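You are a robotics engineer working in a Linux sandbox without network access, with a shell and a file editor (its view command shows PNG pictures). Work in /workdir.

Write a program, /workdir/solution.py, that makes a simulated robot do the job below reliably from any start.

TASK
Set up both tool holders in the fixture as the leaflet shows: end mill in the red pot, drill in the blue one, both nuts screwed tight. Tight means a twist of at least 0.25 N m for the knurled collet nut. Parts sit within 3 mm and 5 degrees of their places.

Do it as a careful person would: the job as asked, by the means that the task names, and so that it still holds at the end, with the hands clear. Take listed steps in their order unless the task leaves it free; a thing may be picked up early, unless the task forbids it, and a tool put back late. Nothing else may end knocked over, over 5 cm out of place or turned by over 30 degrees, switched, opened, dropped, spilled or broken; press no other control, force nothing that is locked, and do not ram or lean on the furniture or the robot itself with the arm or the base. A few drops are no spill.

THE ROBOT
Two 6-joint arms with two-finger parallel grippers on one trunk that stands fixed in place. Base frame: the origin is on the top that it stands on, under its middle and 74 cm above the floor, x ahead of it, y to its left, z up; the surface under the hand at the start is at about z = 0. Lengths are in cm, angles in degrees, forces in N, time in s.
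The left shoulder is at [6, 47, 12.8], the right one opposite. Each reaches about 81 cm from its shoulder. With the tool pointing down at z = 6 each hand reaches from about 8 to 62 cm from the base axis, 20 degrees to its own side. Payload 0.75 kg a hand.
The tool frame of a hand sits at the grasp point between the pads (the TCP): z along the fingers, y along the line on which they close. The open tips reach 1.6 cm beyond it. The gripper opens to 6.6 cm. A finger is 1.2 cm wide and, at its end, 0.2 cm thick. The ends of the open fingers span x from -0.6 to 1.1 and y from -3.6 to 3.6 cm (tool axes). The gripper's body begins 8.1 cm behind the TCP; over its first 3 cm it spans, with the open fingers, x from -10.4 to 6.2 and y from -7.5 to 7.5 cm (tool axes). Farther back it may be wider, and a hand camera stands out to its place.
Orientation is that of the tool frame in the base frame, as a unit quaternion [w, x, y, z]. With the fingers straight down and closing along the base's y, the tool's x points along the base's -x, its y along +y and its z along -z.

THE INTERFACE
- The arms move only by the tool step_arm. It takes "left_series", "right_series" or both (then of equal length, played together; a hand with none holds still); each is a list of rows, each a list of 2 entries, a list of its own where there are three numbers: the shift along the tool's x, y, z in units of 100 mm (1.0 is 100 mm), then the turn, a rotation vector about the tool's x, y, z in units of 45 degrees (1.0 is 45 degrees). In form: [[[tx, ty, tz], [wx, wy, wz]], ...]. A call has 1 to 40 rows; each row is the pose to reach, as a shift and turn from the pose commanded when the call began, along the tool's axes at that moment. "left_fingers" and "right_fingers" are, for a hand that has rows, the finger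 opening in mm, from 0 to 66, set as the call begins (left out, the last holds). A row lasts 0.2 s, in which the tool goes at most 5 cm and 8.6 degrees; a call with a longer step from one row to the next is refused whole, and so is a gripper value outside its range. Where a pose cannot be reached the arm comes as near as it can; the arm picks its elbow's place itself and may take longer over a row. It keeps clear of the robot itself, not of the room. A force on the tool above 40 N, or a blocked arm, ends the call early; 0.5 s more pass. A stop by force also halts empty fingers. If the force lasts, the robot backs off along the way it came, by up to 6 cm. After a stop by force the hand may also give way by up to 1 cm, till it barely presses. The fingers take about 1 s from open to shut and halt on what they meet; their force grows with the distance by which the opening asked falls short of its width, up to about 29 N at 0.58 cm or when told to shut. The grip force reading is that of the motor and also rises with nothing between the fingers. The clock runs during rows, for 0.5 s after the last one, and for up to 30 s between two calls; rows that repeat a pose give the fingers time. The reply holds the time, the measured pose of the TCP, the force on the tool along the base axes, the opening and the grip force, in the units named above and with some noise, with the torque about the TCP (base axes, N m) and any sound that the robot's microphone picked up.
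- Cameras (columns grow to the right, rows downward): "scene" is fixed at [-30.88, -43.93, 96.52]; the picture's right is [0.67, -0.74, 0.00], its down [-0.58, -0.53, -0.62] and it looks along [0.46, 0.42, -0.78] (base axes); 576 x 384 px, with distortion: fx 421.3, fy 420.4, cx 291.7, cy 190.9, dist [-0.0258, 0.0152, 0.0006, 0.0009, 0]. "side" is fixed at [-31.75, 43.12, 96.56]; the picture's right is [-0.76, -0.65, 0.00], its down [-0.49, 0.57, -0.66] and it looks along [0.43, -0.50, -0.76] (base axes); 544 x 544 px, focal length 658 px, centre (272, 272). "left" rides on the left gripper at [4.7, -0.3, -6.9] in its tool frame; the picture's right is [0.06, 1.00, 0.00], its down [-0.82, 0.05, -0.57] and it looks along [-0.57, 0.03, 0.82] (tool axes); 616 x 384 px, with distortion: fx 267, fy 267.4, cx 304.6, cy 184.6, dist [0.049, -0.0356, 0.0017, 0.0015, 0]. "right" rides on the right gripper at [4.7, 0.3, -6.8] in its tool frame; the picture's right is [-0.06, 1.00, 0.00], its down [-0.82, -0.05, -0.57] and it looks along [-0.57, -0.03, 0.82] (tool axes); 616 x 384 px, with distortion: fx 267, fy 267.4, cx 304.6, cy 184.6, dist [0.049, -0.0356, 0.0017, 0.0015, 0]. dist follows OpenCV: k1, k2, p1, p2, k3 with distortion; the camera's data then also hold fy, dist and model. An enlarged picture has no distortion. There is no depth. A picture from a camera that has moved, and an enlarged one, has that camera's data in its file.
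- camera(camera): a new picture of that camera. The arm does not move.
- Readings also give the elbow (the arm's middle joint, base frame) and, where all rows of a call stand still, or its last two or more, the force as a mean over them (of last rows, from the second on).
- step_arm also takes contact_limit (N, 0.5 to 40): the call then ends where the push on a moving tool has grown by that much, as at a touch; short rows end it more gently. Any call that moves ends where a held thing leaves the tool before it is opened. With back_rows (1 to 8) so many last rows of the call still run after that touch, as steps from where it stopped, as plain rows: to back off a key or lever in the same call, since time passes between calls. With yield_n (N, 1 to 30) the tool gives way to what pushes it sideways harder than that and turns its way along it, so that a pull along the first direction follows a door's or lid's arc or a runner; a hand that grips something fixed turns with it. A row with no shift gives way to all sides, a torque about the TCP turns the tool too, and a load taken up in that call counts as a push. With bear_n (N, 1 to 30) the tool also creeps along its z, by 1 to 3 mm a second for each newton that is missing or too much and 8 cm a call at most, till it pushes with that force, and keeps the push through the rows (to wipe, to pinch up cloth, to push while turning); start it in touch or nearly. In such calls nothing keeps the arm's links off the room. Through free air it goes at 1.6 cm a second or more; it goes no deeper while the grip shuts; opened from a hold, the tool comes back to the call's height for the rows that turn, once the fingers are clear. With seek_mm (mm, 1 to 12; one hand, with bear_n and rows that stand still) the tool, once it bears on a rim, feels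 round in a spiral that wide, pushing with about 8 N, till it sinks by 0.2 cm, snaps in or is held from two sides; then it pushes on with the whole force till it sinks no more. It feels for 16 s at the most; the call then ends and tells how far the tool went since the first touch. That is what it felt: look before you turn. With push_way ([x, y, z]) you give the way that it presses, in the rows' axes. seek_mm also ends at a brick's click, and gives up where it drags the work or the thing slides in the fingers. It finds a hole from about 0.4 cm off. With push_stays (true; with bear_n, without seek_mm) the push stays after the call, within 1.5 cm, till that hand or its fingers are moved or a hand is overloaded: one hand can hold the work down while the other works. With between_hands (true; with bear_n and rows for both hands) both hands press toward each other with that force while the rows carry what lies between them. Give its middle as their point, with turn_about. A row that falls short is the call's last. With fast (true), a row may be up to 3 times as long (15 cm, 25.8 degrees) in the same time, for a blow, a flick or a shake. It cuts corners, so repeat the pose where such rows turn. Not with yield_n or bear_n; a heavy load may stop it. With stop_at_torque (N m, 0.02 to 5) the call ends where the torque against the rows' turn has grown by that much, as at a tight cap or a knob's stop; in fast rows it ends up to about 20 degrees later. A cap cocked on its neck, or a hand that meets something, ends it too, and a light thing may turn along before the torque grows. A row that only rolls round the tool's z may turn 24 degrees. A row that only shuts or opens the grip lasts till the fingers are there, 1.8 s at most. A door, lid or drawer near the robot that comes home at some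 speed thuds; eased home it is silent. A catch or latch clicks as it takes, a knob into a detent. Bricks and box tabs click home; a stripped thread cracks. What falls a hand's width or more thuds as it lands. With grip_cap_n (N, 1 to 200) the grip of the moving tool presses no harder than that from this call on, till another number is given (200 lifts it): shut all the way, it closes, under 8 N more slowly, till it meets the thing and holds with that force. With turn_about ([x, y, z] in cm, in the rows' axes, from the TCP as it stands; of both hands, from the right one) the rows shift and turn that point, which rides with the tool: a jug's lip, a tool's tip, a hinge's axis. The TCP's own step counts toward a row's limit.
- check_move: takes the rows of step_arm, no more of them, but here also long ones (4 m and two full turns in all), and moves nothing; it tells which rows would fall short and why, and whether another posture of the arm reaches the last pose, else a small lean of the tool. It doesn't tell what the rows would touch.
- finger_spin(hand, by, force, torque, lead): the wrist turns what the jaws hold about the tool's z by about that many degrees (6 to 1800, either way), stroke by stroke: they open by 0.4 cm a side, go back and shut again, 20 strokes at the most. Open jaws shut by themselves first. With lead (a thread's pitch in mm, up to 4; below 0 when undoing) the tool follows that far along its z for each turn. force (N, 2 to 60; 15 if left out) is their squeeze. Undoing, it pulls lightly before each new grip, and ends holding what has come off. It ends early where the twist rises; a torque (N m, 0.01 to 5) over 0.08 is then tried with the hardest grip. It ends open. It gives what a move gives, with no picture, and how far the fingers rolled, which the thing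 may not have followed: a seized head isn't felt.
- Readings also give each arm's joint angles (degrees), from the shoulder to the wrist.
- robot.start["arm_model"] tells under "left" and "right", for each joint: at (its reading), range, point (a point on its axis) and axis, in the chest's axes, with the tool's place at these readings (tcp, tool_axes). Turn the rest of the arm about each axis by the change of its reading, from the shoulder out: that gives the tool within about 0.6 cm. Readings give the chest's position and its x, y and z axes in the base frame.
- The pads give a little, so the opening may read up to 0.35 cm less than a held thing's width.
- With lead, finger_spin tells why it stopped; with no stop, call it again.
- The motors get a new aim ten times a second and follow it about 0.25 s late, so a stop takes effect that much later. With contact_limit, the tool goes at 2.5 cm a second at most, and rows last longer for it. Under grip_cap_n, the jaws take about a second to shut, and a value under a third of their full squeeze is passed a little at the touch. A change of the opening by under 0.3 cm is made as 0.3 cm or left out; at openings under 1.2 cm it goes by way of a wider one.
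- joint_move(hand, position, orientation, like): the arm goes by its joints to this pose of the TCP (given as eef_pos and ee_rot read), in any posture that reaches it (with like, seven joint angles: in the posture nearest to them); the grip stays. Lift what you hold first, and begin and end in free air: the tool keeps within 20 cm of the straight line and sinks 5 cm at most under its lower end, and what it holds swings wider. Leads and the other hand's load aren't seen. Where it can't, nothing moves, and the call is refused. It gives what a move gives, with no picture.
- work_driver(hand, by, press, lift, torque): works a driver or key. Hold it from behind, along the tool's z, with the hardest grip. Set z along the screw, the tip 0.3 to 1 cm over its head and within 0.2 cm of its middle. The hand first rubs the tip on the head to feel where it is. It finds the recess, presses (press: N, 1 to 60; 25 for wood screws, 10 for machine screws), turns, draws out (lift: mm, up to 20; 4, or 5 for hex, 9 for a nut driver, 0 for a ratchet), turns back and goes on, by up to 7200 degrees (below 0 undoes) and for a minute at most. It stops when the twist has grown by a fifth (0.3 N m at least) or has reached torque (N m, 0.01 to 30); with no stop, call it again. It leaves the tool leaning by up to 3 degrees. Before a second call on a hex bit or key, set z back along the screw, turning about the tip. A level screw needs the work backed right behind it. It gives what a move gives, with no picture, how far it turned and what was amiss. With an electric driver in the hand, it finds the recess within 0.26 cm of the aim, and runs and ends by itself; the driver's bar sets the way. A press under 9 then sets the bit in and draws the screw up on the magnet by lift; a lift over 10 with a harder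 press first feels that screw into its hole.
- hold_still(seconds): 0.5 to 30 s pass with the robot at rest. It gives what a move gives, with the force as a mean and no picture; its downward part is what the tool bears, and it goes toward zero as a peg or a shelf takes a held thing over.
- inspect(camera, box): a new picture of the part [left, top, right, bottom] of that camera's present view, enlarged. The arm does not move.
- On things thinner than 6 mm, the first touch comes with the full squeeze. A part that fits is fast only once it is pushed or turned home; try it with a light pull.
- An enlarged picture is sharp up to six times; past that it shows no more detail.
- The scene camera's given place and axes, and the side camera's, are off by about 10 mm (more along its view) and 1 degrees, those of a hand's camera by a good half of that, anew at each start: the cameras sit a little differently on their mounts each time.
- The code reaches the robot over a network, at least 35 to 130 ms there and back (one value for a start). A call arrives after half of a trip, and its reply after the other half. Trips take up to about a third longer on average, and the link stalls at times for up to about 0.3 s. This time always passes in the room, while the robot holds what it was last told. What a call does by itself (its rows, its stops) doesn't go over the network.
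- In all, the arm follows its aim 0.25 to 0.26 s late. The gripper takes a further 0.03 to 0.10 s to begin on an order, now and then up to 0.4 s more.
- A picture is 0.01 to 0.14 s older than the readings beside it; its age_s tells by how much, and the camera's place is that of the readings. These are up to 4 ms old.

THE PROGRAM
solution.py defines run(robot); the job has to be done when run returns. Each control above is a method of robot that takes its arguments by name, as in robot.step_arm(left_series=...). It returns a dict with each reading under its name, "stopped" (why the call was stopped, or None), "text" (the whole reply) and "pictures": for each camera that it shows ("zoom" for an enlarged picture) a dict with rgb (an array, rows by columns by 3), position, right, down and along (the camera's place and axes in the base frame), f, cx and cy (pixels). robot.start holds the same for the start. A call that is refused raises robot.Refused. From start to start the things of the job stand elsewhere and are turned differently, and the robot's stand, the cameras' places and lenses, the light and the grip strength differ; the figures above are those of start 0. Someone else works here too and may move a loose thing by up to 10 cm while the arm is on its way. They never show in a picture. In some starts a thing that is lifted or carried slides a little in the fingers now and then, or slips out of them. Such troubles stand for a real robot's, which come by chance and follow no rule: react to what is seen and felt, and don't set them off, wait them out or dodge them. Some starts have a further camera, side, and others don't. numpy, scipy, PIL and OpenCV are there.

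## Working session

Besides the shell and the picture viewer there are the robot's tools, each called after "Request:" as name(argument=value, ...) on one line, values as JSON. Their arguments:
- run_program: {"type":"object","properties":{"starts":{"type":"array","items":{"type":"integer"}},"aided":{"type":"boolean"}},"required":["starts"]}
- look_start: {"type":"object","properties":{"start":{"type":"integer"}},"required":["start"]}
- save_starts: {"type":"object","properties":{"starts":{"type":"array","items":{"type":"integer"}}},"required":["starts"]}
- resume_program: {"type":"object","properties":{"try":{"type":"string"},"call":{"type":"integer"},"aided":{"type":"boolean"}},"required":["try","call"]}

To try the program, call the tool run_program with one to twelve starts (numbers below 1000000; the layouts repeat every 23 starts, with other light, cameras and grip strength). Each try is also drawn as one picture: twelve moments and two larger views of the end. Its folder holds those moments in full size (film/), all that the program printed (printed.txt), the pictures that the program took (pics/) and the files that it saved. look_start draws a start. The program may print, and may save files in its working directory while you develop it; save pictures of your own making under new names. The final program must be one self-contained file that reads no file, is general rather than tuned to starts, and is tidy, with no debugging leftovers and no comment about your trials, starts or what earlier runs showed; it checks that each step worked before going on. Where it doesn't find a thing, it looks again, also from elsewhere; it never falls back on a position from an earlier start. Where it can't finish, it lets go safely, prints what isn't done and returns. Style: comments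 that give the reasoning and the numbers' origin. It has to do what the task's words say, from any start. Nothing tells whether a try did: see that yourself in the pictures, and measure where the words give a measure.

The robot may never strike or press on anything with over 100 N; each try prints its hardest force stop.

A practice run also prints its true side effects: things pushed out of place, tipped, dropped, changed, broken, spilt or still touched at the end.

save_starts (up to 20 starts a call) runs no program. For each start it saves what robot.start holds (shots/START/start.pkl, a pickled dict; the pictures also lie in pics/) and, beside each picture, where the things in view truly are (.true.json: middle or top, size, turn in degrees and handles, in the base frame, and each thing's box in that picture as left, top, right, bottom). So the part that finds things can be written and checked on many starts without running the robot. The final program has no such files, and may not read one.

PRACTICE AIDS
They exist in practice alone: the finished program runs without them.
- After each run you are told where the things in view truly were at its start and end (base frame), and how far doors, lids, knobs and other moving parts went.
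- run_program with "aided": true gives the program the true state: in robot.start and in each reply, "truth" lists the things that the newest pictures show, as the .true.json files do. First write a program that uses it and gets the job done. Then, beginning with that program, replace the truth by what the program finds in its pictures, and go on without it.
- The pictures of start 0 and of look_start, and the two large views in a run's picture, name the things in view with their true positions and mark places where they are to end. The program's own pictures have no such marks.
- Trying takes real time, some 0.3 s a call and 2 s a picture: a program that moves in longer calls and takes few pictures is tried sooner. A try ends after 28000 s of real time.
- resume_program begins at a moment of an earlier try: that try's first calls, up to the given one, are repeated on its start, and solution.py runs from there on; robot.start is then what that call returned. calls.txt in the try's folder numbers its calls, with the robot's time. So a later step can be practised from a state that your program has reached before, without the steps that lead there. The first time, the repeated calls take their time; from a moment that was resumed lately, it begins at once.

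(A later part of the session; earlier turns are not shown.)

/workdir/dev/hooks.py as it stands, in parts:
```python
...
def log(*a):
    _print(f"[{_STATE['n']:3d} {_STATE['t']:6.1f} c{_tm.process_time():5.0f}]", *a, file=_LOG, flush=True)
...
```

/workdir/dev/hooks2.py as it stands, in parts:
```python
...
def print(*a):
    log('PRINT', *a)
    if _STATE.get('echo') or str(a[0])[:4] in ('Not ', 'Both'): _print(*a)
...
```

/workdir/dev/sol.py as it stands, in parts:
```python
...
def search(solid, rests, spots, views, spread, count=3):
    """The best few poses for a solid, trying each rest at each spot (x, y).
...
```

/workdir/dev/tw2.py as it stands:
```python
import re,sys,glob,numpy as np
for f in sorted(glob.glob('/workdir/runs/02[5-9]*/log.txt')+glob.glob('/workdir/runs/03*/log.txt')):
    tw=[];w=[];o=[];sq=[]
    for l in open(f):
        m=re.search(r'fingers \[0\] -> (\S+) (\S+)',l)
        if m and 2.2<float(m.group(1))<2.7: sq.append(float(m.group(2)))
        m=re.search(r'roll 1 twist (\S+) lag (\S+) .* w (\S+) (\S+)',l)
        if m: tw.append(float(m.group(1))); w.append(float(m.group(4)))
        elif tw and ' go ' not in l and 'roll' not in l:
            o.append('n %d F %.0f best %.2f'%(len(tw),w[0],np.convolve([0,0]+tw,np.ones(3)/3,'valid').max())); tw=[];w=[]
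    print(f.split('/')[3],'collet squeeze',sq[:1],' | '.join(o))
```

```bash
cd /workdir; python3 dev/tw2.py; for r in 032_start29 032_start6; do echo $r; grep SERIES runs/$r/log.txt | python3 -c "
import sys,re,ast
for l in sys.stdin:
    m=re.search(r'SERIES (.*?) (\[\(.*)',l)
    lab=m.group(1); s=eval(m.group(2).replace('np.float64',''))
    if lab=='hyst': continue
    print(lab[:70]); print('   ',' '.join('%.2f'%x[0] for x in s)); print('   ',' '.join('%.2f'%x[3] for x in s[::4]))
"; done
```

```text
025_start0 collet squeeze [29.2] n 10 F 28 best 0.36
025_start1 collet squeeze [] 
025_start10 collet squeeze [33.1] 
025_start11 collet squeeze [] 
025_start2 collet squeeze [21.9] 
025_start3 collet squeeze [] 
025_start4 collet squeeze [] 
025_start5 collet squeeze [] 
025_start6 collet squeeze [20.7] 
025_start7 collet squeeze [] 
025_start8 collet squeeze [] 
025_start9 collet squeeze [32.0] 
026_start0 collet squeeze [29.3] n 18 F 29 best 0.61 | n 17 F 28 best 0.45
026_start10 collet squeeze [32.8] n 30 F 32 best 0.35 | n 11 F 31 best 0.53 | n 15 F 32 best 0.57
026_start2 collet squeeze [21.8] n 30 F 22 best 0.27 | n 12 F 22 best 0.45 | n 30 F 22 best 0.33 | n 30 F 21 best 0.66
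026_start6 collet squeeze [21.3] n 19 F 21 best 0.51 | n 17 F 21 best 0.46
026_start7 collet squeeze [32.9] n 15 F 32 best 0.54 | n 15 F 32 best 0.64
026_start9 collet squeeze [31.9] n 19 F 31 best 0.63
027_start7 collet squeeze [] 
028_start1 collet squeeze [29.7] n 14 F 29 best 0.48 | n 26 F 30 best 0.52
028_start11 collet squeeze [26.4] n 45 F 26 best 0.44 | n 37 F 26 best 0.51
028_start3 collet squeeze [33.0] n 22 F 33 best 0.49 | n 16 F 33 best 0.49
028_start4 collet squeeze [28.9] n 18 F 28 best 0.50 | n 14 F 28 best 0.51
028_start5 collet squeeze [33.1] n 18 F 33 best 0.48 | n 21 F 32 best 0.49
028_start8 collet squeeze [33.1] n 31 F 33 best 0.50 | n 18 F 34 best 0.48
029_start12 collet squeeze [27.8] 
029_start13 collet squeeze [30.0] 
029_start14 collet squeeze [33.2] 
029_start15 collet squeeze [32.7] 
029_start16 collet squeeze [22.0] 
029_start17 collet squeeze [33.5] 
030_start18 collet squeeze [25.0] 
030_start19 collet squeeze [32.5] 
030_start35 collet squeeze [21.3] 
030_start37 collet squeeze [33.0] 
030_start38 collet squeeze [28.2] 
030_start39 collet squeeze [33.3] 
031_start23 collet squeeze [22.7] n 45 F 23 best 0.45 | n 45 F 23 best 0.46
031_start25 collet squeeze [32.7] n 24 F 33 best 0.51 | n 26 F 33 best 0.50
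031_start29 collet squeeze [23.2] n 19 F 23 best 0.48 | n 44 F 23 best 0.54
031_start30 collet squeeze [20.7] n 18 F 21 best 0.49 | n 14 F 21 best 0.49
031_start32 collet squeeze [20.0] n 45 F 20 best 0.39 | n 45 F 20 best 0.39
031_start33 collet squeeze [22.3] n 25 F 22 best 0.50 | n 45 F 22 best 0.47
032_start29 collet squeeze [] n 22 F 23 best 0.48 | n 3 F 22 best 0.30
032_start6 collet squeeze [] n 22 F 21 best 0.52 | n 19 F 21 best 0.31
032_start29
aside 0.6 up 0.6 F 11.1 off [ 0.72 -0.01  0.77]
    0.19 0.18 0.21 0.15 0.14 0.15 0.15 0.12 0.17 0.26 0.30 0.33 0.36 0.38 0.38 0.39 0.31 0.36 0.31 0.21 0.28 0.30 0.30 0.34 0.33 0.40 0.38 0.46 0.42 0.47 0.45 0.47 0.31 0.32 0.31 0.35
    4.16 4.13 4.05 4.02 4.08 4.05 3.97 3.94 3.86
aside -0.45 up 0.6 F 11.0 off [-0.46 -0.09  0.63]
    0.16 0.26 0.24 0.21 0.10 0.13 0.15 0.13 0.18 0.12 0.22 0.19 0.24 0.36 0.38 0.39 0.26 0.32 0.33 0.30 0.30 0.16 0.19 0.24 0.25 0.30 0.29 0.31 0.39 0.46 0.54 0.52 0.33 0.60
    4.16 4.13 4.05 4.02 4.05 4.08 4.02 3.94 3.89
aside 0.3 up 0.6 F 11.5 off [ 0.35 -0.07  0.54]
    0.25 0.21 0.20 0.21 0.17 0.21 0.20 0.12 0.11 0.13 0.10 0.14 0.23 0.28 0.29 0.32 0.35 0.36 0.39 0.39 0.34 0.36 0.38 0.25 0.27 0.27 0.31 0.41 0.40 0.43 0.41 0.44 0.45 0.48 0.28 0.31
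    4.16 4.16 4.08 4.02 4.05 4.10 4.08 4.02 4.00
aside -0.25 up 0.6 F 11.7 off [-0.27 -0.11  0.81]
    0.09 0.23 0.30 0.25 0.28 0.29 0.21 0.18 0.19 0.18 0.10 0.09 0.08 0.22 0.35 0.41 0.40 0.44 0.36 0.37 0.42 0.35 0.34 0.40 0.38 0.28 0.28 0.27 0.06 0.14 0.10 0.11 0.11 0.20 0.29 0.31
    4.16 4.16 4.13 4.02 4.05 4.13 4.13 4.05 4.02
aside 0 up 0.6 F 11.3 off [ 0.16 -0.11  0.53]
    0.25 0.26 0.27 0.22 0.25 0.15 0.17 0.18 0.17 0.14 0.05 0.07 0.11 0.21 0.29 0.29 0.29 0.35 0.34 0.34 0.33 0.35 0.33 0.33 0.19 0.22 0.23 0.29 0.30 0.19 0.17 0.11 0.17 0.19 0.33 0.32
    4.16 4.16 4.13 4.05 4.05 4.10 4.10 4.05 4.02
aside 0.6 up 0.0 F 13.6 off [ 0.61 -0.16  0.17]
    0.09 0.08 0.10 0.08 0.13 0.12 0.21 0.23 0.29 0.27 0.39 0.36 0.37 0.24 0.25 0.22 0.22 0.30 0.27 0.31 0.34 0.27 0.33 0.32 0.40 0.34 0.19 0.24 0.25 0.33 0.28 0.35 0.31 0.33 0.35 0.35
    4.08 3.97 3.92 3.89 3.67 3.54 3.43 3.10 2.83
aside -0.45 up 0.0 F 11.6 off [-0.36 -0.39 -0.01]
    0.15 0.29 0.28 0.29 0.28 0.30 0.10 0.11 0.14 0.17 0.14 0.16 0.20 0.33 0.39 0.34 0.34 0.42 0.32 0.28 0.29 0.27 0.34 0.35 0.41 0.41 0.43 0.45 0.38 0.25 0.17 0.17 0.22 0.25 0.27 0.31
    4.08 4.10 4.05 3.97 3.97 3.81 3.65 3.48 3.16
aside 0.3 up 0.0 F 10.7 off [ 0.73 -0.5   0.01]
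    0.03 0.05 0.10 0.20 0.12 -0.01 0.03 0.05 0.08 0.23 0.21 0.13 0.18 0.02 0.05 0.02 0.09 0.07 0.08 0.05 0.04 0.06 0.04 0.10 0.08 0.09 0.11 0.07 0.06 0.07 0.11 0.10 0.09 0.10 0.21 0.17
    3.43 3.21 2.32 2.11 0.00 0.00 0.00 0.00 0.00
aside -0.25 up 0.0 F 11.3 off [-0.51  0.02  0.24]
    -0.10 0.00 0.02 0.11 0.15 0.16 0.15 0.19 -0.04 -0.05 -0.10 0.00 -0.02 0.07 0.11 0.08 0.14 0.20 0.03 0.13 0.20 0.09 0.01 0.01 0.04 0.02 0.01 0.07 -0.01 -0.13 -0.16 -0.09 -0.12 -0.11 -0.06 -0.07
    3.78 3.70 3.65 3.38 3.24 3.10 2.62 2.27 1.35
aside 0 up 0.0 F 17.9 off [ 0.82 -0.16  0.38]
    -0.12 -0.08 -0.11 -0.09 -0.12 -0.10 -0.13 -0.12 -0.07 -0.06 -0.03 -0.05 -0.08 -0.05 -0.03 -0.04 -0.09 -0.05 -0.01 -0.03 -0.05 -0.04 -0.01 -0.02 -0.04 -0.02 -0.07 -0.04 -0.02 -0.02 -0.00 -0.03 0.01 -0.04 -0.04 -0.01
    0.00 0.00 0.00 0.00 0.00 0.00 0.00 0.00 0.00
032_start6
aside 0 up 0.0 F 11.6 off [0.02 0.01 0.2 ]
    0.19 0.21 0.15 0.21 0.15 0.18 0.14 0.10 0.07 0.09 0.15 0.22 0.35 0.27 0.29 0.34 0.28 0.36 0.31 0.33 0.32 0.27 0.22 0.26 0.33 0.28 0.10 0.12 0.12 0.13 0.20 0.23 0.28 0.24 0.24 0.31
    4.14 4.14 4.07 4.03 4.10 4.14 4.07 4.03 4.03
aside -0.25 up 0.0 F 12.0 off [-0.3   0.03 -0.29]
    0.06 0.13 0.15 0.23 0.20 0.17 0.17 0.26 0.23 0.27 0.30 0.16 0.40 0.52 0.30 0.22 0.04 0.13 0.11 0.12 0.12 0.13 0.18 0.26 0.29 0.27 0.33 0.47 0.41 0.28 0.47 0.69
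    4.07 3.99 3.95 3.88 3.84 3.84 3.84 3.88
aside 0.3 up 0.0 F 11.9 off [0.27 0.03 0.02]
    0.14 0.23 0.20 0.22 0.12 0.17 0.16 0.18 0.14 0.11 0.01 0.21 0.27 0.31 0.35 0.36 0.36 0.31 0.27 0.30 0.31 0.20 0.26 0.25 0.22 0.19 0.16 0.21 0.14 0.10 0.09 0.19 0.30 0.38 0.38 0.30
    4.14 4.14 4.10 4.03 4.10 4.14 4.14 4.10 4.03
aside -0.45 up 0.0 F 12.0 off [-0.42 -0.   -0.01]
    0.11 0.18 0.14 0.13 0.19 0.17 0.19 0.20 0.22 0.24 0.10 0.47 0.56 0.08 0.28 0.18 0.23 0.24 0.29 0.35 0.27 0.34 0.35 0.42 0.39 0.22 0.28 0.28 0.35 0.35 0.27 0.36 0.36 0.39 0.41 0.39
    4.03 3.91 3.91 3.88 3.65 3.53 3.50 3.53 3.46
aside 0.6 up 0.0 F 12.3 off [ 0.63  0.05 -0.05]
    0.19 0.23 0.20 0.21 0.16 0.20 0.13 0.12 0.08 0.11 0.13 0.18 0.25 0.30 0.38 0.35 0.39 0.33 0.28 0.36 0.38 0.42 0.36 0.31 0.35 0.33 0.36 0.48 0.41 0.40 0.45 0.44 0.45 0.17 0.21 0.25
    4.14 4.14 4.07 4.03 4.10 4.14 4.07 4.03 4.03
aside 0 up 0.6 F 12.6 off [ 0.01 -0.08  0.63]
    0.17 0.23 0.25 0.25 0.18 0.19 0.16 0.16 0.12 0.04 0.11 0.10 0.18 0.32 0.34 0.34 0.35 0.30 0.30 0.35 0.33 0.36 0.32 0.18 0.19 0.16 0.20 0.17 0.24 0.32 0.30 0.43 0.42 0.47 0.24 0.06
    4.14 4.14 4.10 4.03 4.07 4.14 4.07 4.03 4.03
aside -0.25 up 0.6 F 11.4 off [-0.34  0.07  0.52]
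    0.28 0.27 0.16 0.13 0.22 0.22 0.29 0.34 0.37 0.43 0.42 0.45 0.50 0.42 0.68
    4.10 4.03 3.95 3.95
aside 0.3 up 0.6 F 12.6 off [ 0.26 -0.01  0.68]
    0.20 0.26 0.29 0.18 0.19 0.23 0.15 0.17 0.16 0.11 0.05 0.06 0.10 0.25 0.27 0.37 0.37 0.32 0.31 0.33 0.29 0.29 0.26 0.28 0.18 0.21 0.19 0.19 0.16 0.13 0.12 0.08 0.11 0.28 0.34 0.38
    4.14 4.14 4.10 4.03 4.07 4.14 4.14 4.10 4.03
aside -0.45 up 0.6 F 12.0 off [-0.45  0.01  0.63]
    0.22 0.13 0.13 0.19 0.14 0.16 0.17 0.20 0.24 0.27 0.26 0.32 0.23 0.45 0.29 0.18 0.21 0.19 0.35 0.33 0.39 0.17 0.35 0.42 0.41 0.42 0.24 0.33 0.37 0.15 0.22 0.24 0.26 0.28 0.34 0.35
    4.07 3.95 3.91 3.88 3.72 3.57 3.53 3.57 3.50
aside 0.6 up 0.6 F 12.3 off [0.62 0.04 0.55]
    0.16 0.23 0.18 0.16 0.22 0.17 0.21 0.08 0.12 0.07 0.12 0.15 0.23 0.26 0.32 0.29 0.32 0.32 0.29 0.26 0.32 0.34 0.30 0.31 0.25 0.36 0.29 0.31 0.39 0.43 0.43 0.40 0.19 0.17 0.20 0.27
    4.14 4.14 4.10 4.03 4.07 4.10 4.07 4.03 4.03
```

```bash
cd /workdir; python3 - <<'E'
import re,glob,numpy as np
for f in sorted(glob.glob('/workdir/runs/028*/log.txt')+glob.glob('/workdir/runs/031*/log.txt')):
    o=[];w=[]
    for l in open(f):
        m=re.search(r'roll 1 twist (\S+) lag (\S+) .* w (\S+) (\S+)',l)
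        if m: w.append(float(m.group(3)))
        elif w and ' go ' not in l and 'roll' not in l:
            o.append('%.2f-%.2f'%(min(w),max(w))); w=[]
    print(f.split('/')[3],o)
E
grep -h -E "inspect" runs/028*/log.txt runs/031*/log.txt runs/029*/log.txt runs/030*/log.txt| grep holder | cut -c1-200 | head -90; sed -n 1,200p dev/x_dev.py
```

```text
028_start1 ['4.09-4.09', '4.00-4.12']
028_start11 ['4.00-4.13', '4.00-4.13']
028_start3 ['4.00-4.15', '4.00-4.00']
028_start4 ['4.01-4.03', '4.10-4.12']
028_start5 ['4.00-4.04', '4.00-4.09']
028_start8 ['4.00-4.12', '4.00-4.00']
031_start23 ['4.01-4.15', '4.01-4.15']
031_start25 ['4.00-4.11', '4.00-4.11']
031_start29 ['4.02-4.02', '3.89-4.13']
031_start30 ['4.03-4.06', '4.03-4.03']
031_start32 ['3.92-4.12', '3.92-4.14']
031_start33 ['4.01-4.15', '3.98-4.15']
[ 56  200.2 c   86] inspect ('blue', 'holder') True [ 0.03 -0.11  2.68] tilt 0.3 yaw -74 (0.66, 464, 0.09) ag 0.42 TRUE foot 2.8 off 0.9 tilt 0 yaw -74 fix [13.0, -4.0] -90.0
[ 82  240.2 c   88] inspect ('blue', 'holder') True [-0.1  -0.01  1.84] tilt 0.4 yaw -1 (0.72, 456, 0.16) ag 9.00 TRUE foot 1.9 off 0.7 tilt 0 yaw 0 fix [13.0, -4.0] -90.0
[124  335.1 c  102] inspect ('red', 'holder') True [-0.01 -0.07  2.75] tilt 0.4 yaw -87 (0.66, 470, 0.12) ag 0.83 TRUE foot 2.8 off 0.7 tilt 0 yaw -87 fix [13.0, -4.0] -90.0
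[144  370.9 c  104] inspect ('red', 'holder') True [-0.01 -0.02  1.79] tilt 0.3 yaw 0 (0.75, 442, 0.11) ag 9.00 TRUE foot 1.9 off 0.7 tilt 0 yaw 0 fix [13.0, -4.0] -90.0
[ 48  155.3 c   65] inspect ('red', 'holder') True [-0.29 -0.17  2.69] tilt 0.9 yaw 66 (0.65, 436, 0.12) ag 0.73 TRUE foot 2.8 off 0.9 tilt 0 yaw 65 fix [18.4, -4.1] -177.0
[ 80  204.8 c   68] inspect ('red', 'holder') True [0.03 0.03 1.75] tilt 0.2 yaw -2 (0.74, 420, 0.08) ag 9.00 TRUE foot 1.9 off 0.8 tilt 0 yaw 0 fix [18.4, -4.1] -177.0
[128  315.0 c   85] inspect ('blue', 'holder') True [-0.02  0.17  2.66] tilt 0.2 yaw 51 (0.63, 441, 0.05) ag 0.81 TRUE foot 2.8 off 0.8 tilt 0 yaw 52 fix [18.4, -4.1] -177.0
[148  350.4 c   87] inspect ('blue', 'holder') True [-0.   -0.04  1.83] tilt 0.3 yaw -0 (0.71, 419, 0.1) ag 9.00 TRUE foot 1.9 off 0.8 tilt 0 yaw 0 fix [18.4, -4.1] -177.0
[ 48  163.4 c   62] inspect ('blue', 'holder') True [ 0.17 -0.14  2.7 ] tilt 3.5 yaw 3 (0.63, 470, 0.43) ag 0.52 TRUE foot 2.7 off 0.2 tilt 5 yaw 3 fix [13.0, -4.0] -90.0
[ 72  199.7 c   64] inspect ('blue', 'holder') True [-0.06 -0.06  1.81] tilt 0.2 yaw -0 (0.71, 431, 0.09) ag 9.00 TRUE foot 1.9 off 0.2 tilt 0 yaw -1 fix [13.0, -4.0] -90.0
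[ 94  255.2 c   71] inspect ('red', 'holder') True [-0.05  0.09  2.69] tilt 0.7 yaw -25 (0.71, 457, 0.18) ag 9.00 TRUE foot 2.8 off 0.2 tilt 1 yaw -25 fix [13.0, -4.0] -90.0
[121  297.6 c   73] inspect ('red', 'holder') True [-0.   -0.02  1.81] tilt 0.2 yaw -0 (0.76, 434, 0.05) ag 9.00 TRUE foot 1.9 off 0.3 tilt 0 yaw -1 fix [13.0, -4.0] -90.0
[ 47  146.2 c   52] inspect ('red', 'holder') True [0.19 0.09 2.63] tilt 0.3 yaw -30 (0.67, 469, 0.17) ag 0.61 TRUE foot 2.8 off 0.3 tilt 0 yaw -30 fix [18.5, -3.8] 105.0
[ 80  191.7 c   54] inspect ('red', 'holder') True [0.09 0.   1.82] tilt 0.4 yaw -2 (0.74, 470, 0.16) ag 9.00 TRUE foot 1.9 off 0.3 tilt 0 yaw -1 fix [18.5, -3.8] 105.0
[103  246.5 c   61] inspect ('blue', 'holder') True [-0.12  0.04  2.66] tilt 0.5 yaw -26 (0.69, 457, 0.31) ag 9.00 TRUE foot 2.8 off 0.2 tilt 0 yaw -25 fix [18.5, -3.8] 105.0
[135  291.6 c   63] inspect ('blue', 'holder') True [-0.03  0.04  1.8 ] tilt 0.2 yaw -1 (0.75, 459, 0.13) ag 9.00 TRUE foot 1.9 off 0.2 tilt 0 yaw -1 fix [18.5, -3.8] 105.0
[ 49  169.6 c   71] inspect ('blue', 'holder') True [-0.04  0.2   2.72] tilt 0.4 yaw 38 (0.68, 449, 0.08) ag 0.65 TRUE foot 2.8 off 0.2 tilt 0 yaw 38 fix [13.0, -4.0] -90.0
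[ 83  216.5 c   73] inspect ('blue', 'holder') True [-0.01  0.04  1.84] tilt 0.4 yaw -1 (0.73, 428, 0.12) ag 9.00 TRUE foot 1.9 off 0.3 tilt 0 yaw -1 fix [13.0, -4.0] -90.0
[108  270.2 c   79] inspect ('red', 'holder') True [-0.12  0.05  2.72] tilt 0.7 yaw -50 (0.67, 446, 0.19) ag 9.00 TRUE foot 2.8 off 0.2 tilt 0 yaw -50 fix [13.0, -4.0] -90.0
[134  308.6 c   82] inspect ('red', 'holder') True [-0.03 -0.02  1.83] tilt 0.2 yaw 1 (0.79, 442, 0.1) ag 9.00 TRUE foot 1.9 off 0.2 tilt 0 yaw 1 fix [13.0, -4.0] -90.0
[ 49  150.6 c   57] inspect ('red', 'holder') True [-0.14  0.15  2.62] tilt 0.2 yaw 81 (0.63, 438, 0.23) ag 0.41 TRUE foot 2.8 off 0.9 tilt 0 yaw 81 fix [17.2, -2.6] 67.0
[ 70  195.9 c   59] inspect ('red', 'holder') True [ 0.08 -0.    1.75] tilt 0.4 yaw 0 (0.67, 431, 0.09) ag 9.00 TRUE foot 1.9 off 0.7 tilt 0 yaw -1 fix [17.2, -2.6] 67.0
[125  318.2 c   75] inspect ('blue', 'holder') True [-0.    0.11  2.65] tilt 0.3 yaw 18 (0.65, 446, 0.09) ag 0.72 TRUE foot 2.8 off 0.7 tilt 0 yaw 17 fix [17.2, -2.6] 67.0
[146  353.0 c   77] inspect ('blue', 'holder') True [-0.04  0.    1.73] tilt 0.3 yaw -0 (0.73, 436, 0.12) ag 9.00 TRUE foot 1.9 off 0.6 tilt 0 yaw -1 fix [17.2, -2.6] 67.0
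[ 55  196.2 c   85] inspect ('blue', 'holder') True [0.03 0.13 1.83] tilt 0.7 yaw 0 (0.71, 443, 0.04) ag 0.64 TRUE foot 1.9 off 0.2 tilt 0 yaw 0 fix [18.3, -9.0] 0.0
[ 78  256.4 c   92] inspect ('red', 'holder') True [ 0.1  -0.12  2.69] tilt 0.2 yaw -31 (0.69, 463, 0.07) ag 9.00 TRUE foot 2.8 off 0.2 tilt 0 yaw -31 fix [18.3, -9.0] 0.0
[ 97  291.2 c   94] inspect ('red', 'holder') True [0.02 0.11 1.82] tilt 0.5 yaw -0 (0.71, 440, 0.07) ag 9.00 TRUE foot 1.9 off 0.3 tilt 0 yaw 0 fix [18.3, -9.0] 0.0
[ 67  195.4 c   70] inspect ('blue', 'holder') True [-0.47 -0.25  1.96] tilt 4.9 yaw -14 (0.54, 345, 0.13) ag 0.64 TRUE foot 2.7 off 0.9 tilt 4 yaw -4 fix [13.1, -4.4] -91.0
[ 90  250.1 c   76] inspect ('red', 'holder') True [0.   0.18 2.67] tilt 0.8 yaw 82 (0.53, 430, 0.14) ag 9.00 TRUE foot 2.8 off 0.9 tilt 0 yaw 88 fix [13.1, -4.4] -91.0
[112  292.0 c   79] inspect ('red', 'holder') True [-0.09  0.03  1.82] tilt 0.5 yaw 1 (0.72, 418, 0.07) ag 9.00 TRUE foot 1.9 off 0.8 tilt 0 yaw 1 fix [13.1, -4.4] -91.0
[ 54  198.9 c   90] inspect ('blue', 'holder') True [-0.19  0.03  2.72] tilt 0.4 yaw 60 (0.66, 476, 0.17) ag 0.75 TRUE foot 2.8 off 0.7 tilt 0 yaw 60 fix [15.5, -6.8] -90.0
[ 90  252.3 c   93] inspect ('blue', 'holder') True [-0.03  0.06  1.84] tilt 0.5 yaw -0 (0.72, 448, 0.08) ag 9.00 TRUE foot 1.9 off 0.7 tilt 0 yaw 0 fix [15.5, -6.8] -90.0
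[115  310.9 c  100] inspect ('red', 'holder') True [-0.01 -0.04  2.71] tilt 0.3 yaw -69 (0.67, 469, 0.07) ag 9.00 TRUE foot 2.8 off 0.6 tilt 0 yaw -69 fix [15.5, -6.8] -90.0
[138  348.9 c  102] inspect ('red', 'holder') True [-0.04 -0.02  1.8 ] tilt 0.3 yaw -1 (0.73, 448, 0.08) ag 9.00 TRUE foot 1.9 off 0.6 tilt 0 yaw 1 fix [15.5, -6.8] -90.0
[ 57  220.7 c  105] inspect ('blue', 'holder') True [-0.1  -0.07  2.75] tilt 0.7 yaw -72 (0.68, 456, 0.13) ag 0.41 TRUE foot 2.8 off 0.6 tilt 0 yaw -72 fix [13.0, -4.0] -90.0
[ 82  257.9 c  108] inspect ('blue', 'holder') True [-0.08 -0.    1.79] tilt 0.3 yaw 0 (0.72, 436, 0.08) ag 9.00 TRUE foot 1.9 off 0.6 tilt 0 yaw 1 fix [13.0, -4.0] -90.0
[132  371.7 c  128] inspect ('red', 'holder') True [0.01 0.18 2.68] tilt 0.5 yaw 20 (0.73, 456, 0.05) ag 0.79 TRUE foot 2.8 off 0.5 tilt 0 yaw 21 fix [13.0, -4.0] -90.0
[164  417.9 c  131] inspect ('red', 'holder') True [-0.06  0.03  1.83] tilt 0.3 yaw -0 (0.73, 438, 0.12) ag 9.00 TRUE foot 1.9 off 0.6 tilt 0 yaw 0 fix [13.0, -4.0] -90.0
[ 70  256.4 c  113] inspect ('blue', 'holder') True [-0.06 -0.16  2.68] tilt 0.3 yaw -64 (0.63, 460, 0.03) ag 0.76 TRUE foot 2.8 off 0.1 tilt 0 yaw -65 fix [13.0, -4.0] -90.0
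[ 92  292.2 c  115] inspect ('blue', 'holder') True [-0.01 -0.02  1.77] tilt 0.3 yaw -1 (0.69, 436, 0.09) ag 9.00 TRUE foot 1.9 off 0.2 tilt 0 yaw 1 fix [13.0, -4.0] -90.0
[130  377.3 c  129] inspect ('red', 'holder') True [ 0.11 -0.12  2.69] tilt 0.5 yaw -86 (0.6, 457, 0.14) ag 0.80 TRUE foot 2.8 off 0.2 tilt 0 yaw -85 fix [13.0, -4.0] -90.0
[152  415.3 c  132] inspect ('red', 'holder') True [-0.01 -0.03  1.78] tilt 0.3 yaw -1 (0.7, 435, 0.07) ag 9.00 TRUE foot 1.9 off 0.2 tilt 0 yaw 1 fix [13.0, -4.0] -90.0
[ 44  160.8 c   69] inspect ('red', 'holder') True [-0.12  0.07  2.65] tilt 0.3 yaw -85 (0.59, 454, 0.43) ag 0.50 TRUE foot 2.8 off 0.1 tilt 0 yaw -84 fix [18.3, -3.6] 14.0
[ 70  203.6 c   72] inspect ('red', 'holder') True [0.06 0.11 1.84] tilt 0.6 yaw -0 (0.65, 434, 0.15) ag 9.00 TRUE foot 1.9 off 0.3 tilt 0 yaw 0 fix [18.3, -3.6] 14.0
[125  333.6 c   96] inspect ('blue', 'holder') True [-0.08  0.13  2.71] tilt 0.6 yaw 77 (0.63, 458, 0.05) ag 0.81 TRUE foot 2.8 off 0.3 tilt 0 yaw 77 fix [18.3, -3.6] 14.0
[154  382.1 c   99] inspect ('blue', 'holder') True [-0.04  0.08  1.85] tilt 0.7 yaw -1 (0.71, 441, 0.08) ag 9.00 TRUE foot 1.9 off 0.3 tilt 0 yaw 0 fix [18.3, -3.6] 14.0
[ 49  169.8 c   65] inspect ('blue', 'holder') True [-0.03  0.14  2.71] tilt 0.3 yaw -57 (0.72, 465, 0.06) ag 0.70 TRUE foot 2.8 off 0.4 tilt 0 yaw -56 fix [13.0, -4.0] -90.0
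[ 77  210.1 c   68] inspect ('blue', 'holder') True [-0.06 -0.02  1.79] tilt 0.4 yaw 1 (0.76, 444, 0.05) ag 9.00 TRUE foot 1.9 off 0.3 tilt 0 yaw 1 fix [13.0, -4.0] -90.0
[114  334.3 c  103] inspect ('red', 'holder') True [-0.38 -0.13  2.65] tilt 4.2 yaw -3 (0.8, 452, 0.17) ag 0.76 TRUE foot 2.7 off 0.4 tilt 4 yaw -3 fix [13.0, -4.0] -90.0
[140  374.2 c  106] inspect ('red', 'holder') True [-0.07  0.06  1.82] tilt 0.5 yaw -1 (0.79, 446, 0.12) ag 9.00 TRUE foot 1.9 off 0.4 tilt 0 yaw 0 fix [13.0, -4.0] -90.0
[ 74  244.5 c  104] inspect ('blue', 'holder') False [-0.67  0.72  4.89] tilt 4.8 yaw -47 (0.28, 457, 0.11) ag 0.57 TRUE foot -4.5 off 9.2 tilt 76 yaw -85 fix [13.0, -4.1] -90.0
[ 78  254.2 c  106] inspect ('blue', 'holder') False [-0.43  0.45  4.81] tilt 4.2 yaw 36 (0.26, 454, 0.04) ag 9.00 TRUE foot -4.5 off 9.2 tilt 76 yaw -85 fix [13.0, -4.1] -90.0
[126  370.2 c  135] inspect ('blue', 'holder') True [0.08 0.12 2.68] tilt 0.3 yaw -74 (0.71, 461, 0.1) ag 0.60 TRUE foot 2.8 off 0.2 tilt 0 yaw -75 fix [13.0, -4.1] -90.0
[147  406.1 c  137] inspect ('blue', 'holder') True [-0.07  0.    1.81] tilt 0.6 yaw -0 (0.78, 456, 0.04) ag 9.00 TRUE foot 1.9 off 0.1 tilt 0 yaw 0 fix [13.0, -4.1] -90.0
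[189  499.8 c  153] inspect ('red', 'holder') True [-0.24 -0.07  2.65] tilt 0.5 yaw -88 (0.7, 465, 0.08) ag 0.81 TRUE foot 2.8 off 0.2 tilt 0 yaw -90 fix [13.0, -4.1] -90.0
[220  547.9 c  156] inspect ('red', 'holder') True [-0.1  -0.01  1.82] tilt 0.4 yaw -0 (0.81, 449, 0.09) ag 9.00 TRUE foot 1.9 off 0.1 tilt 0 yaw 0 fix [13.0, -4.1] -90.0
[ 48  156.0 c   66] inspect ('blue', 'holder') True [ 0.09 -0.    2.69] tilt 0.3 yaw -87 (0.66, 456, 0.04) ag 0.72 TRUE foot 2.8 off 0.2 tilt 0 yaw -87 fix [13.0, -4.0] -90.0
[ 70  193.9 c   68] inspect ('blue', 'holder') True [-0.09  0.05  1.8 ] tilt 0.4 yaw 0 (0.73, 440, 0.05) ag 9.00 TRUE foot 1.9 off 0.1 tilt 0 yaw 0 fix [13.0, -4.0] -90.0
[113  297.9 c   88] inspect ('red', 'holder') True [-0.1  -0.14  2.73] tilt 0.3 yaw 90 (0.59, 457, 0.08) ag 0.55 TRUE foot 2.8 off 0.2 tilt 0 yaw 89 fix [13.0, -4.0] -90.0
[135  339.6 c   90] inspect ('red', 'holder') True [-0.07  0.03  1.8 ] tilt 0.4 yaw -1 (0.71, 439, 0.06) ag 9.00 TRUE foot 1.9 off 0.1 tilt 0 yaw -1 fix [13.0, -4.0] -90.0
[ 93  308.1 c  143] inspect ('red', 'holder') True [-0.13 -0.11  2.69] tilt 0.2 yaw -77 (0.6, 453, 0.17) ag 0.83 TRUE foot 2.8 off 0.6 tilt 0 yaw -78 fix [13.0, -4.0] -90.0
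[114  344.2 c  146] inspect ('red', 'holder') True [0.04 0.   1.81] tilt 0.2 yaw -1 (0.7, 431, 0.06) ag 9.00 TRUE foot 1.9 off 0.6 tilt 0 yaw -1 fix [13.0, -4.0] -90.0
[ 91  251.1 c   88] inspect ('blue', 'holder') True [-0.01 -0.02  2.48] tilt 1.1 yaw -64 (0.5, 448, 0.11) ag 0.41 TRUE foot 2.8 off 0.5 tilt 0 yaw -65 fix [13.0, -4.0] -90.0
[116  288.5 c   90] inspect ('blue', 'holder') True [-0.04  0.01  1.84] tilt 0.4 yaw -2 (0.78, 441, 0.16) ag 9.00 TRUE foot 1.9 off 0.4 tilt 0 yaw -1 fix [13.0, -4.0] -90.0
[183  445.0 c  135] inspect ('red', 'holder') True [ 0.04 -0.05  2.75] tilt 0.1 yaw 22 (0.69, 462, 0.19) ag 0.77 TRUE foot 2.8 off 0.3 tilt 0 yaw 21 fix [13.0, -4.0] -90.0
[215  490.2 c  138] inspect ('red', 'holder') True [-0.02  0.    1.79] tilt 0.1 yaw -4 (0.72, 447, 0.06) ag 9.00 TRUE foot 1.9 off 0.3 tilt 0 yaw 0 fix [13.0, -4.0] -90.0
[ 52  182.8 c   79] inspect ('blue', 'holder') True [0.04 0.06 2.65] tilt 0.7 yaw -65 (0.62, 455, 0.11) ag 0.31 TRUE foot 2.8 off 0.1 tilt 0 yaw -66 fix [13.0, -4.0] -90.0
[ 81  224.5 c   81] inspect ('blue', 'holder') True [0.05 0.01 1.73] tilt 0.2 yaw 2 (0.65, 437, 0.14) ag 9.00 TRUE foot 1.9 off 0.1 tilt 0 yaw 1 fix [13.0, -4.0] -90.0
[127  325.4 c  100] inspect ('red', 'holder') True [-0.16  0.08  2.7 ] tilt 0.1 yaw -85 (0.62, 453, 0.04) ag 0.71 TRUE foot 2.8 off 0.1 tilt 0 yaw -85 fix [13.0, -4.0] -90.0
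[154  367.4 c  102] inspect ('red', 'holder') True [-0.04  0.04  1.85] tilt 0.3 yaw 6 (0.65, 432, 0.05) ag 9.00 TRUE foot 1.9 off 0.1 tilt 0 yaw 0 fix [13.0, -4.0] -90.0
[ 46  153.7 c   61] inspect ('blue', 'holder') True [-0.03 -0.23  2.5 ] tilt 1.4 yaw -85 (0.62, 455, 0.16) ag 0.48 TRUE foot 2.8 off 0.4 tilt 0 yaw -85 fix [13.0, -4.0] -90.0
[ 70  192.8 c   63] inspect ('blue', 'holder') True [-0.07 -0.01  1.75] tilt 0.5 yaw -1 (0.78, 455, 0.12) ag 9.00 TRUE foot 1.9 off 0.3 tilt 0 yaw 0 fix [13.0, -4.0] -90.0
[ 96  247.1 c   74] inspect ('red', 'holder') False [0.25 0.13 1.4 ] tilt 2.5 yaw 3 (0.29, 388, 0.13) ag 0.43 TRUE foot 1.9 off 9.0 tilt 0 yaw 0 fix [13.0, -4.0] -90.0
[100  256.3 c   75] inspect ('red', 'holder') False [0.21 0.76 1.22] tilt 2.8 yaw -73 (0.29, 380, 0.19) ag 9.00 TRUE foot 1.9 off 9.0 tilt 0 yaw 0 fix [13.0, -4.0] -90.0
[123  315.8 c   89] inspect ('red', 'holder') True [-0.04 -0.01  2.7 ] tilt 0.3 yaw 90 (0.68, 479, 0.18) ag 0.85 TRUE foot 2.8 off 0.3 tilt 0 yaw 89 fix [13.0, -4.0] -90.0
[144  355.0 c   91] inspect ('red', 'holder') True [-0.1   0.04  1.79] tilt 0.5 yaw -1 (0.77, 457, 0.08) ag 9.00 TRUE foot 1.9 off 0.3 tilt 0 yaw -1 fix [13.0, -4.0] -90.0
[162  416.2 c  136] inspect ('red', 'holder') False [-0.51  0.52  2.1 ] tilt 3.8 yaw -18 (0.4, 450, 0.08) ag 0.84 TRUE foot 4.1 off 2.6 tilt 73 yaw 48 fix [13.0, -4.0] -90.0
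[166  425.8 c  138] inspect ('red', 'holder') False [-0.43  0.51  2.26] tilt 3.5 yaw -1 (0.38, 450, 0.12) ag 9.00 TRUE foot 4.1 off 2.6 tilt 73 yaw 48 fix [13.0, -4.0] -90.0
[189  485.3 c  150] inspect ('red', 'holder') True [0.   0.13 2.72] tilt 0.1 yaw 50 (0.68, 462, 0.15) ag 0.34 TRUE foot 2.8 off 0.5 tilt 0 yaw 50 fix [13.0, -4.0] -90.0
[220  532.2 c  152] inspect ('red', 'holder') True [-0.1   0.06  1.8 ] tilt 0.3 yaw -0 (0.75, 448, 0.19) ag 9.00 TRUE foot 1.9 off 0.4 tilt 0 yaw 0 fix [13.0, -4.0] -90.0
[349  754.6 c  186] inspect ('blue', 'holder') True [-0.27 -0.07  2.68] tilt 1.2 yaw -40 (0.71, 455, 0.18) ag 9.00 TRUE foot 2.8 off 0.3 tilt 0 yaw -40 fix [13.0, -4.0] -90.0
[375  794.6 c  189] inspect ('blue', 'holder') True [-0.01 -0.04  1.77] tilt 0.2 yaw -4 (0.76, 440, 0.11) ag 9.00 TRUE foot 1.9 off 0.4 tilt 0 yaw 0 fix [13.0, -4.0] -90.0
[ 44  149.9 c   55] inspect ('blue', 'holder') True [ 0.04 -0.03  2.61] tilt 0.8 yaw -54 (0.62, 449, 0.03) ag 0.48 TRUE foot 2.8 off 0.3 tilt 0 yaw -55 fix [13.0, -4.0] -90.0
[ 71  188.7 c   57] inspect ('blue', 'holder') True [-0.07  0.    1.8 ] tilt 0.2 yaw 1 (0.75, 445, 0.12) ag 9.00 TRUE foot 1.9 off 0.3 tilt 0 yaw 1 fix [13.0, -4.0] -90.0
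[ 64  214.6 c   83] inspect ('blue', 'holder') False [ 0.44 -0.65  1.87] tilt 1.0 yaw 78 (0.27, 439, 0.17) ag 0.79 TRUE foot -4.2 off 19.9 tilt 90 yaw -5 fix [13.0, -4.0] -90.0
[ 68  223.9 c   85] inspect ('blue', 'holder') False [0.17 0.44 1.77] tilt 4.8 yaw 66 (0.3, 416, 0.02) ag 9.00 TRUE foot -4.2 off 19.9 tilt 90 yaw -5 fix [13.0, -4.0] -90.0
[149  512.8 c  202] inspect ('red', 'holder') True [0.01 0.23 2.7 ] tilt 0.3 yaw 58 (0.64, 470, 0.11) ag 0.83 TRUE foot 2.8 off 0.5 tilt 0 yaw 59 fix [13.0, -4.0] -90.0
[177  556.9 c  204] inspect ('red', 'holder') True [-0.03 -0.01  1.76] tilt 0.2 yaw -1 (0.71, 444, 0.09) ag 9.00 TRUE foot 1.9 off 0.3 tilt 0 yaw 1 fix [13.0, -4.0] -90.0
[ 49  168.2 c   69] inspect ('blue', 'holder') True [-0.   -0.15  2.76] tilt 0.2 yaw 28 (0.63, 469, 0.07) ag 0.43 TRUE foot 2.8 off 0.2 tilt 0 yaw 28 fix [13.0, -4.0] -90.0
[ 70  204.2 c   71] inspect ('blue', 'holder') True [-0.07 -0.03  1.85] tilt 0.3 yaw 1 (0.7, 446, 0.03) ag 9.00 TRUE foot 1.9 off 0.3 tilt 0 yaw 0 fix [13.0, -4.0] -90.0
_STATE.update(limit=1700, roll_truth=False)
```

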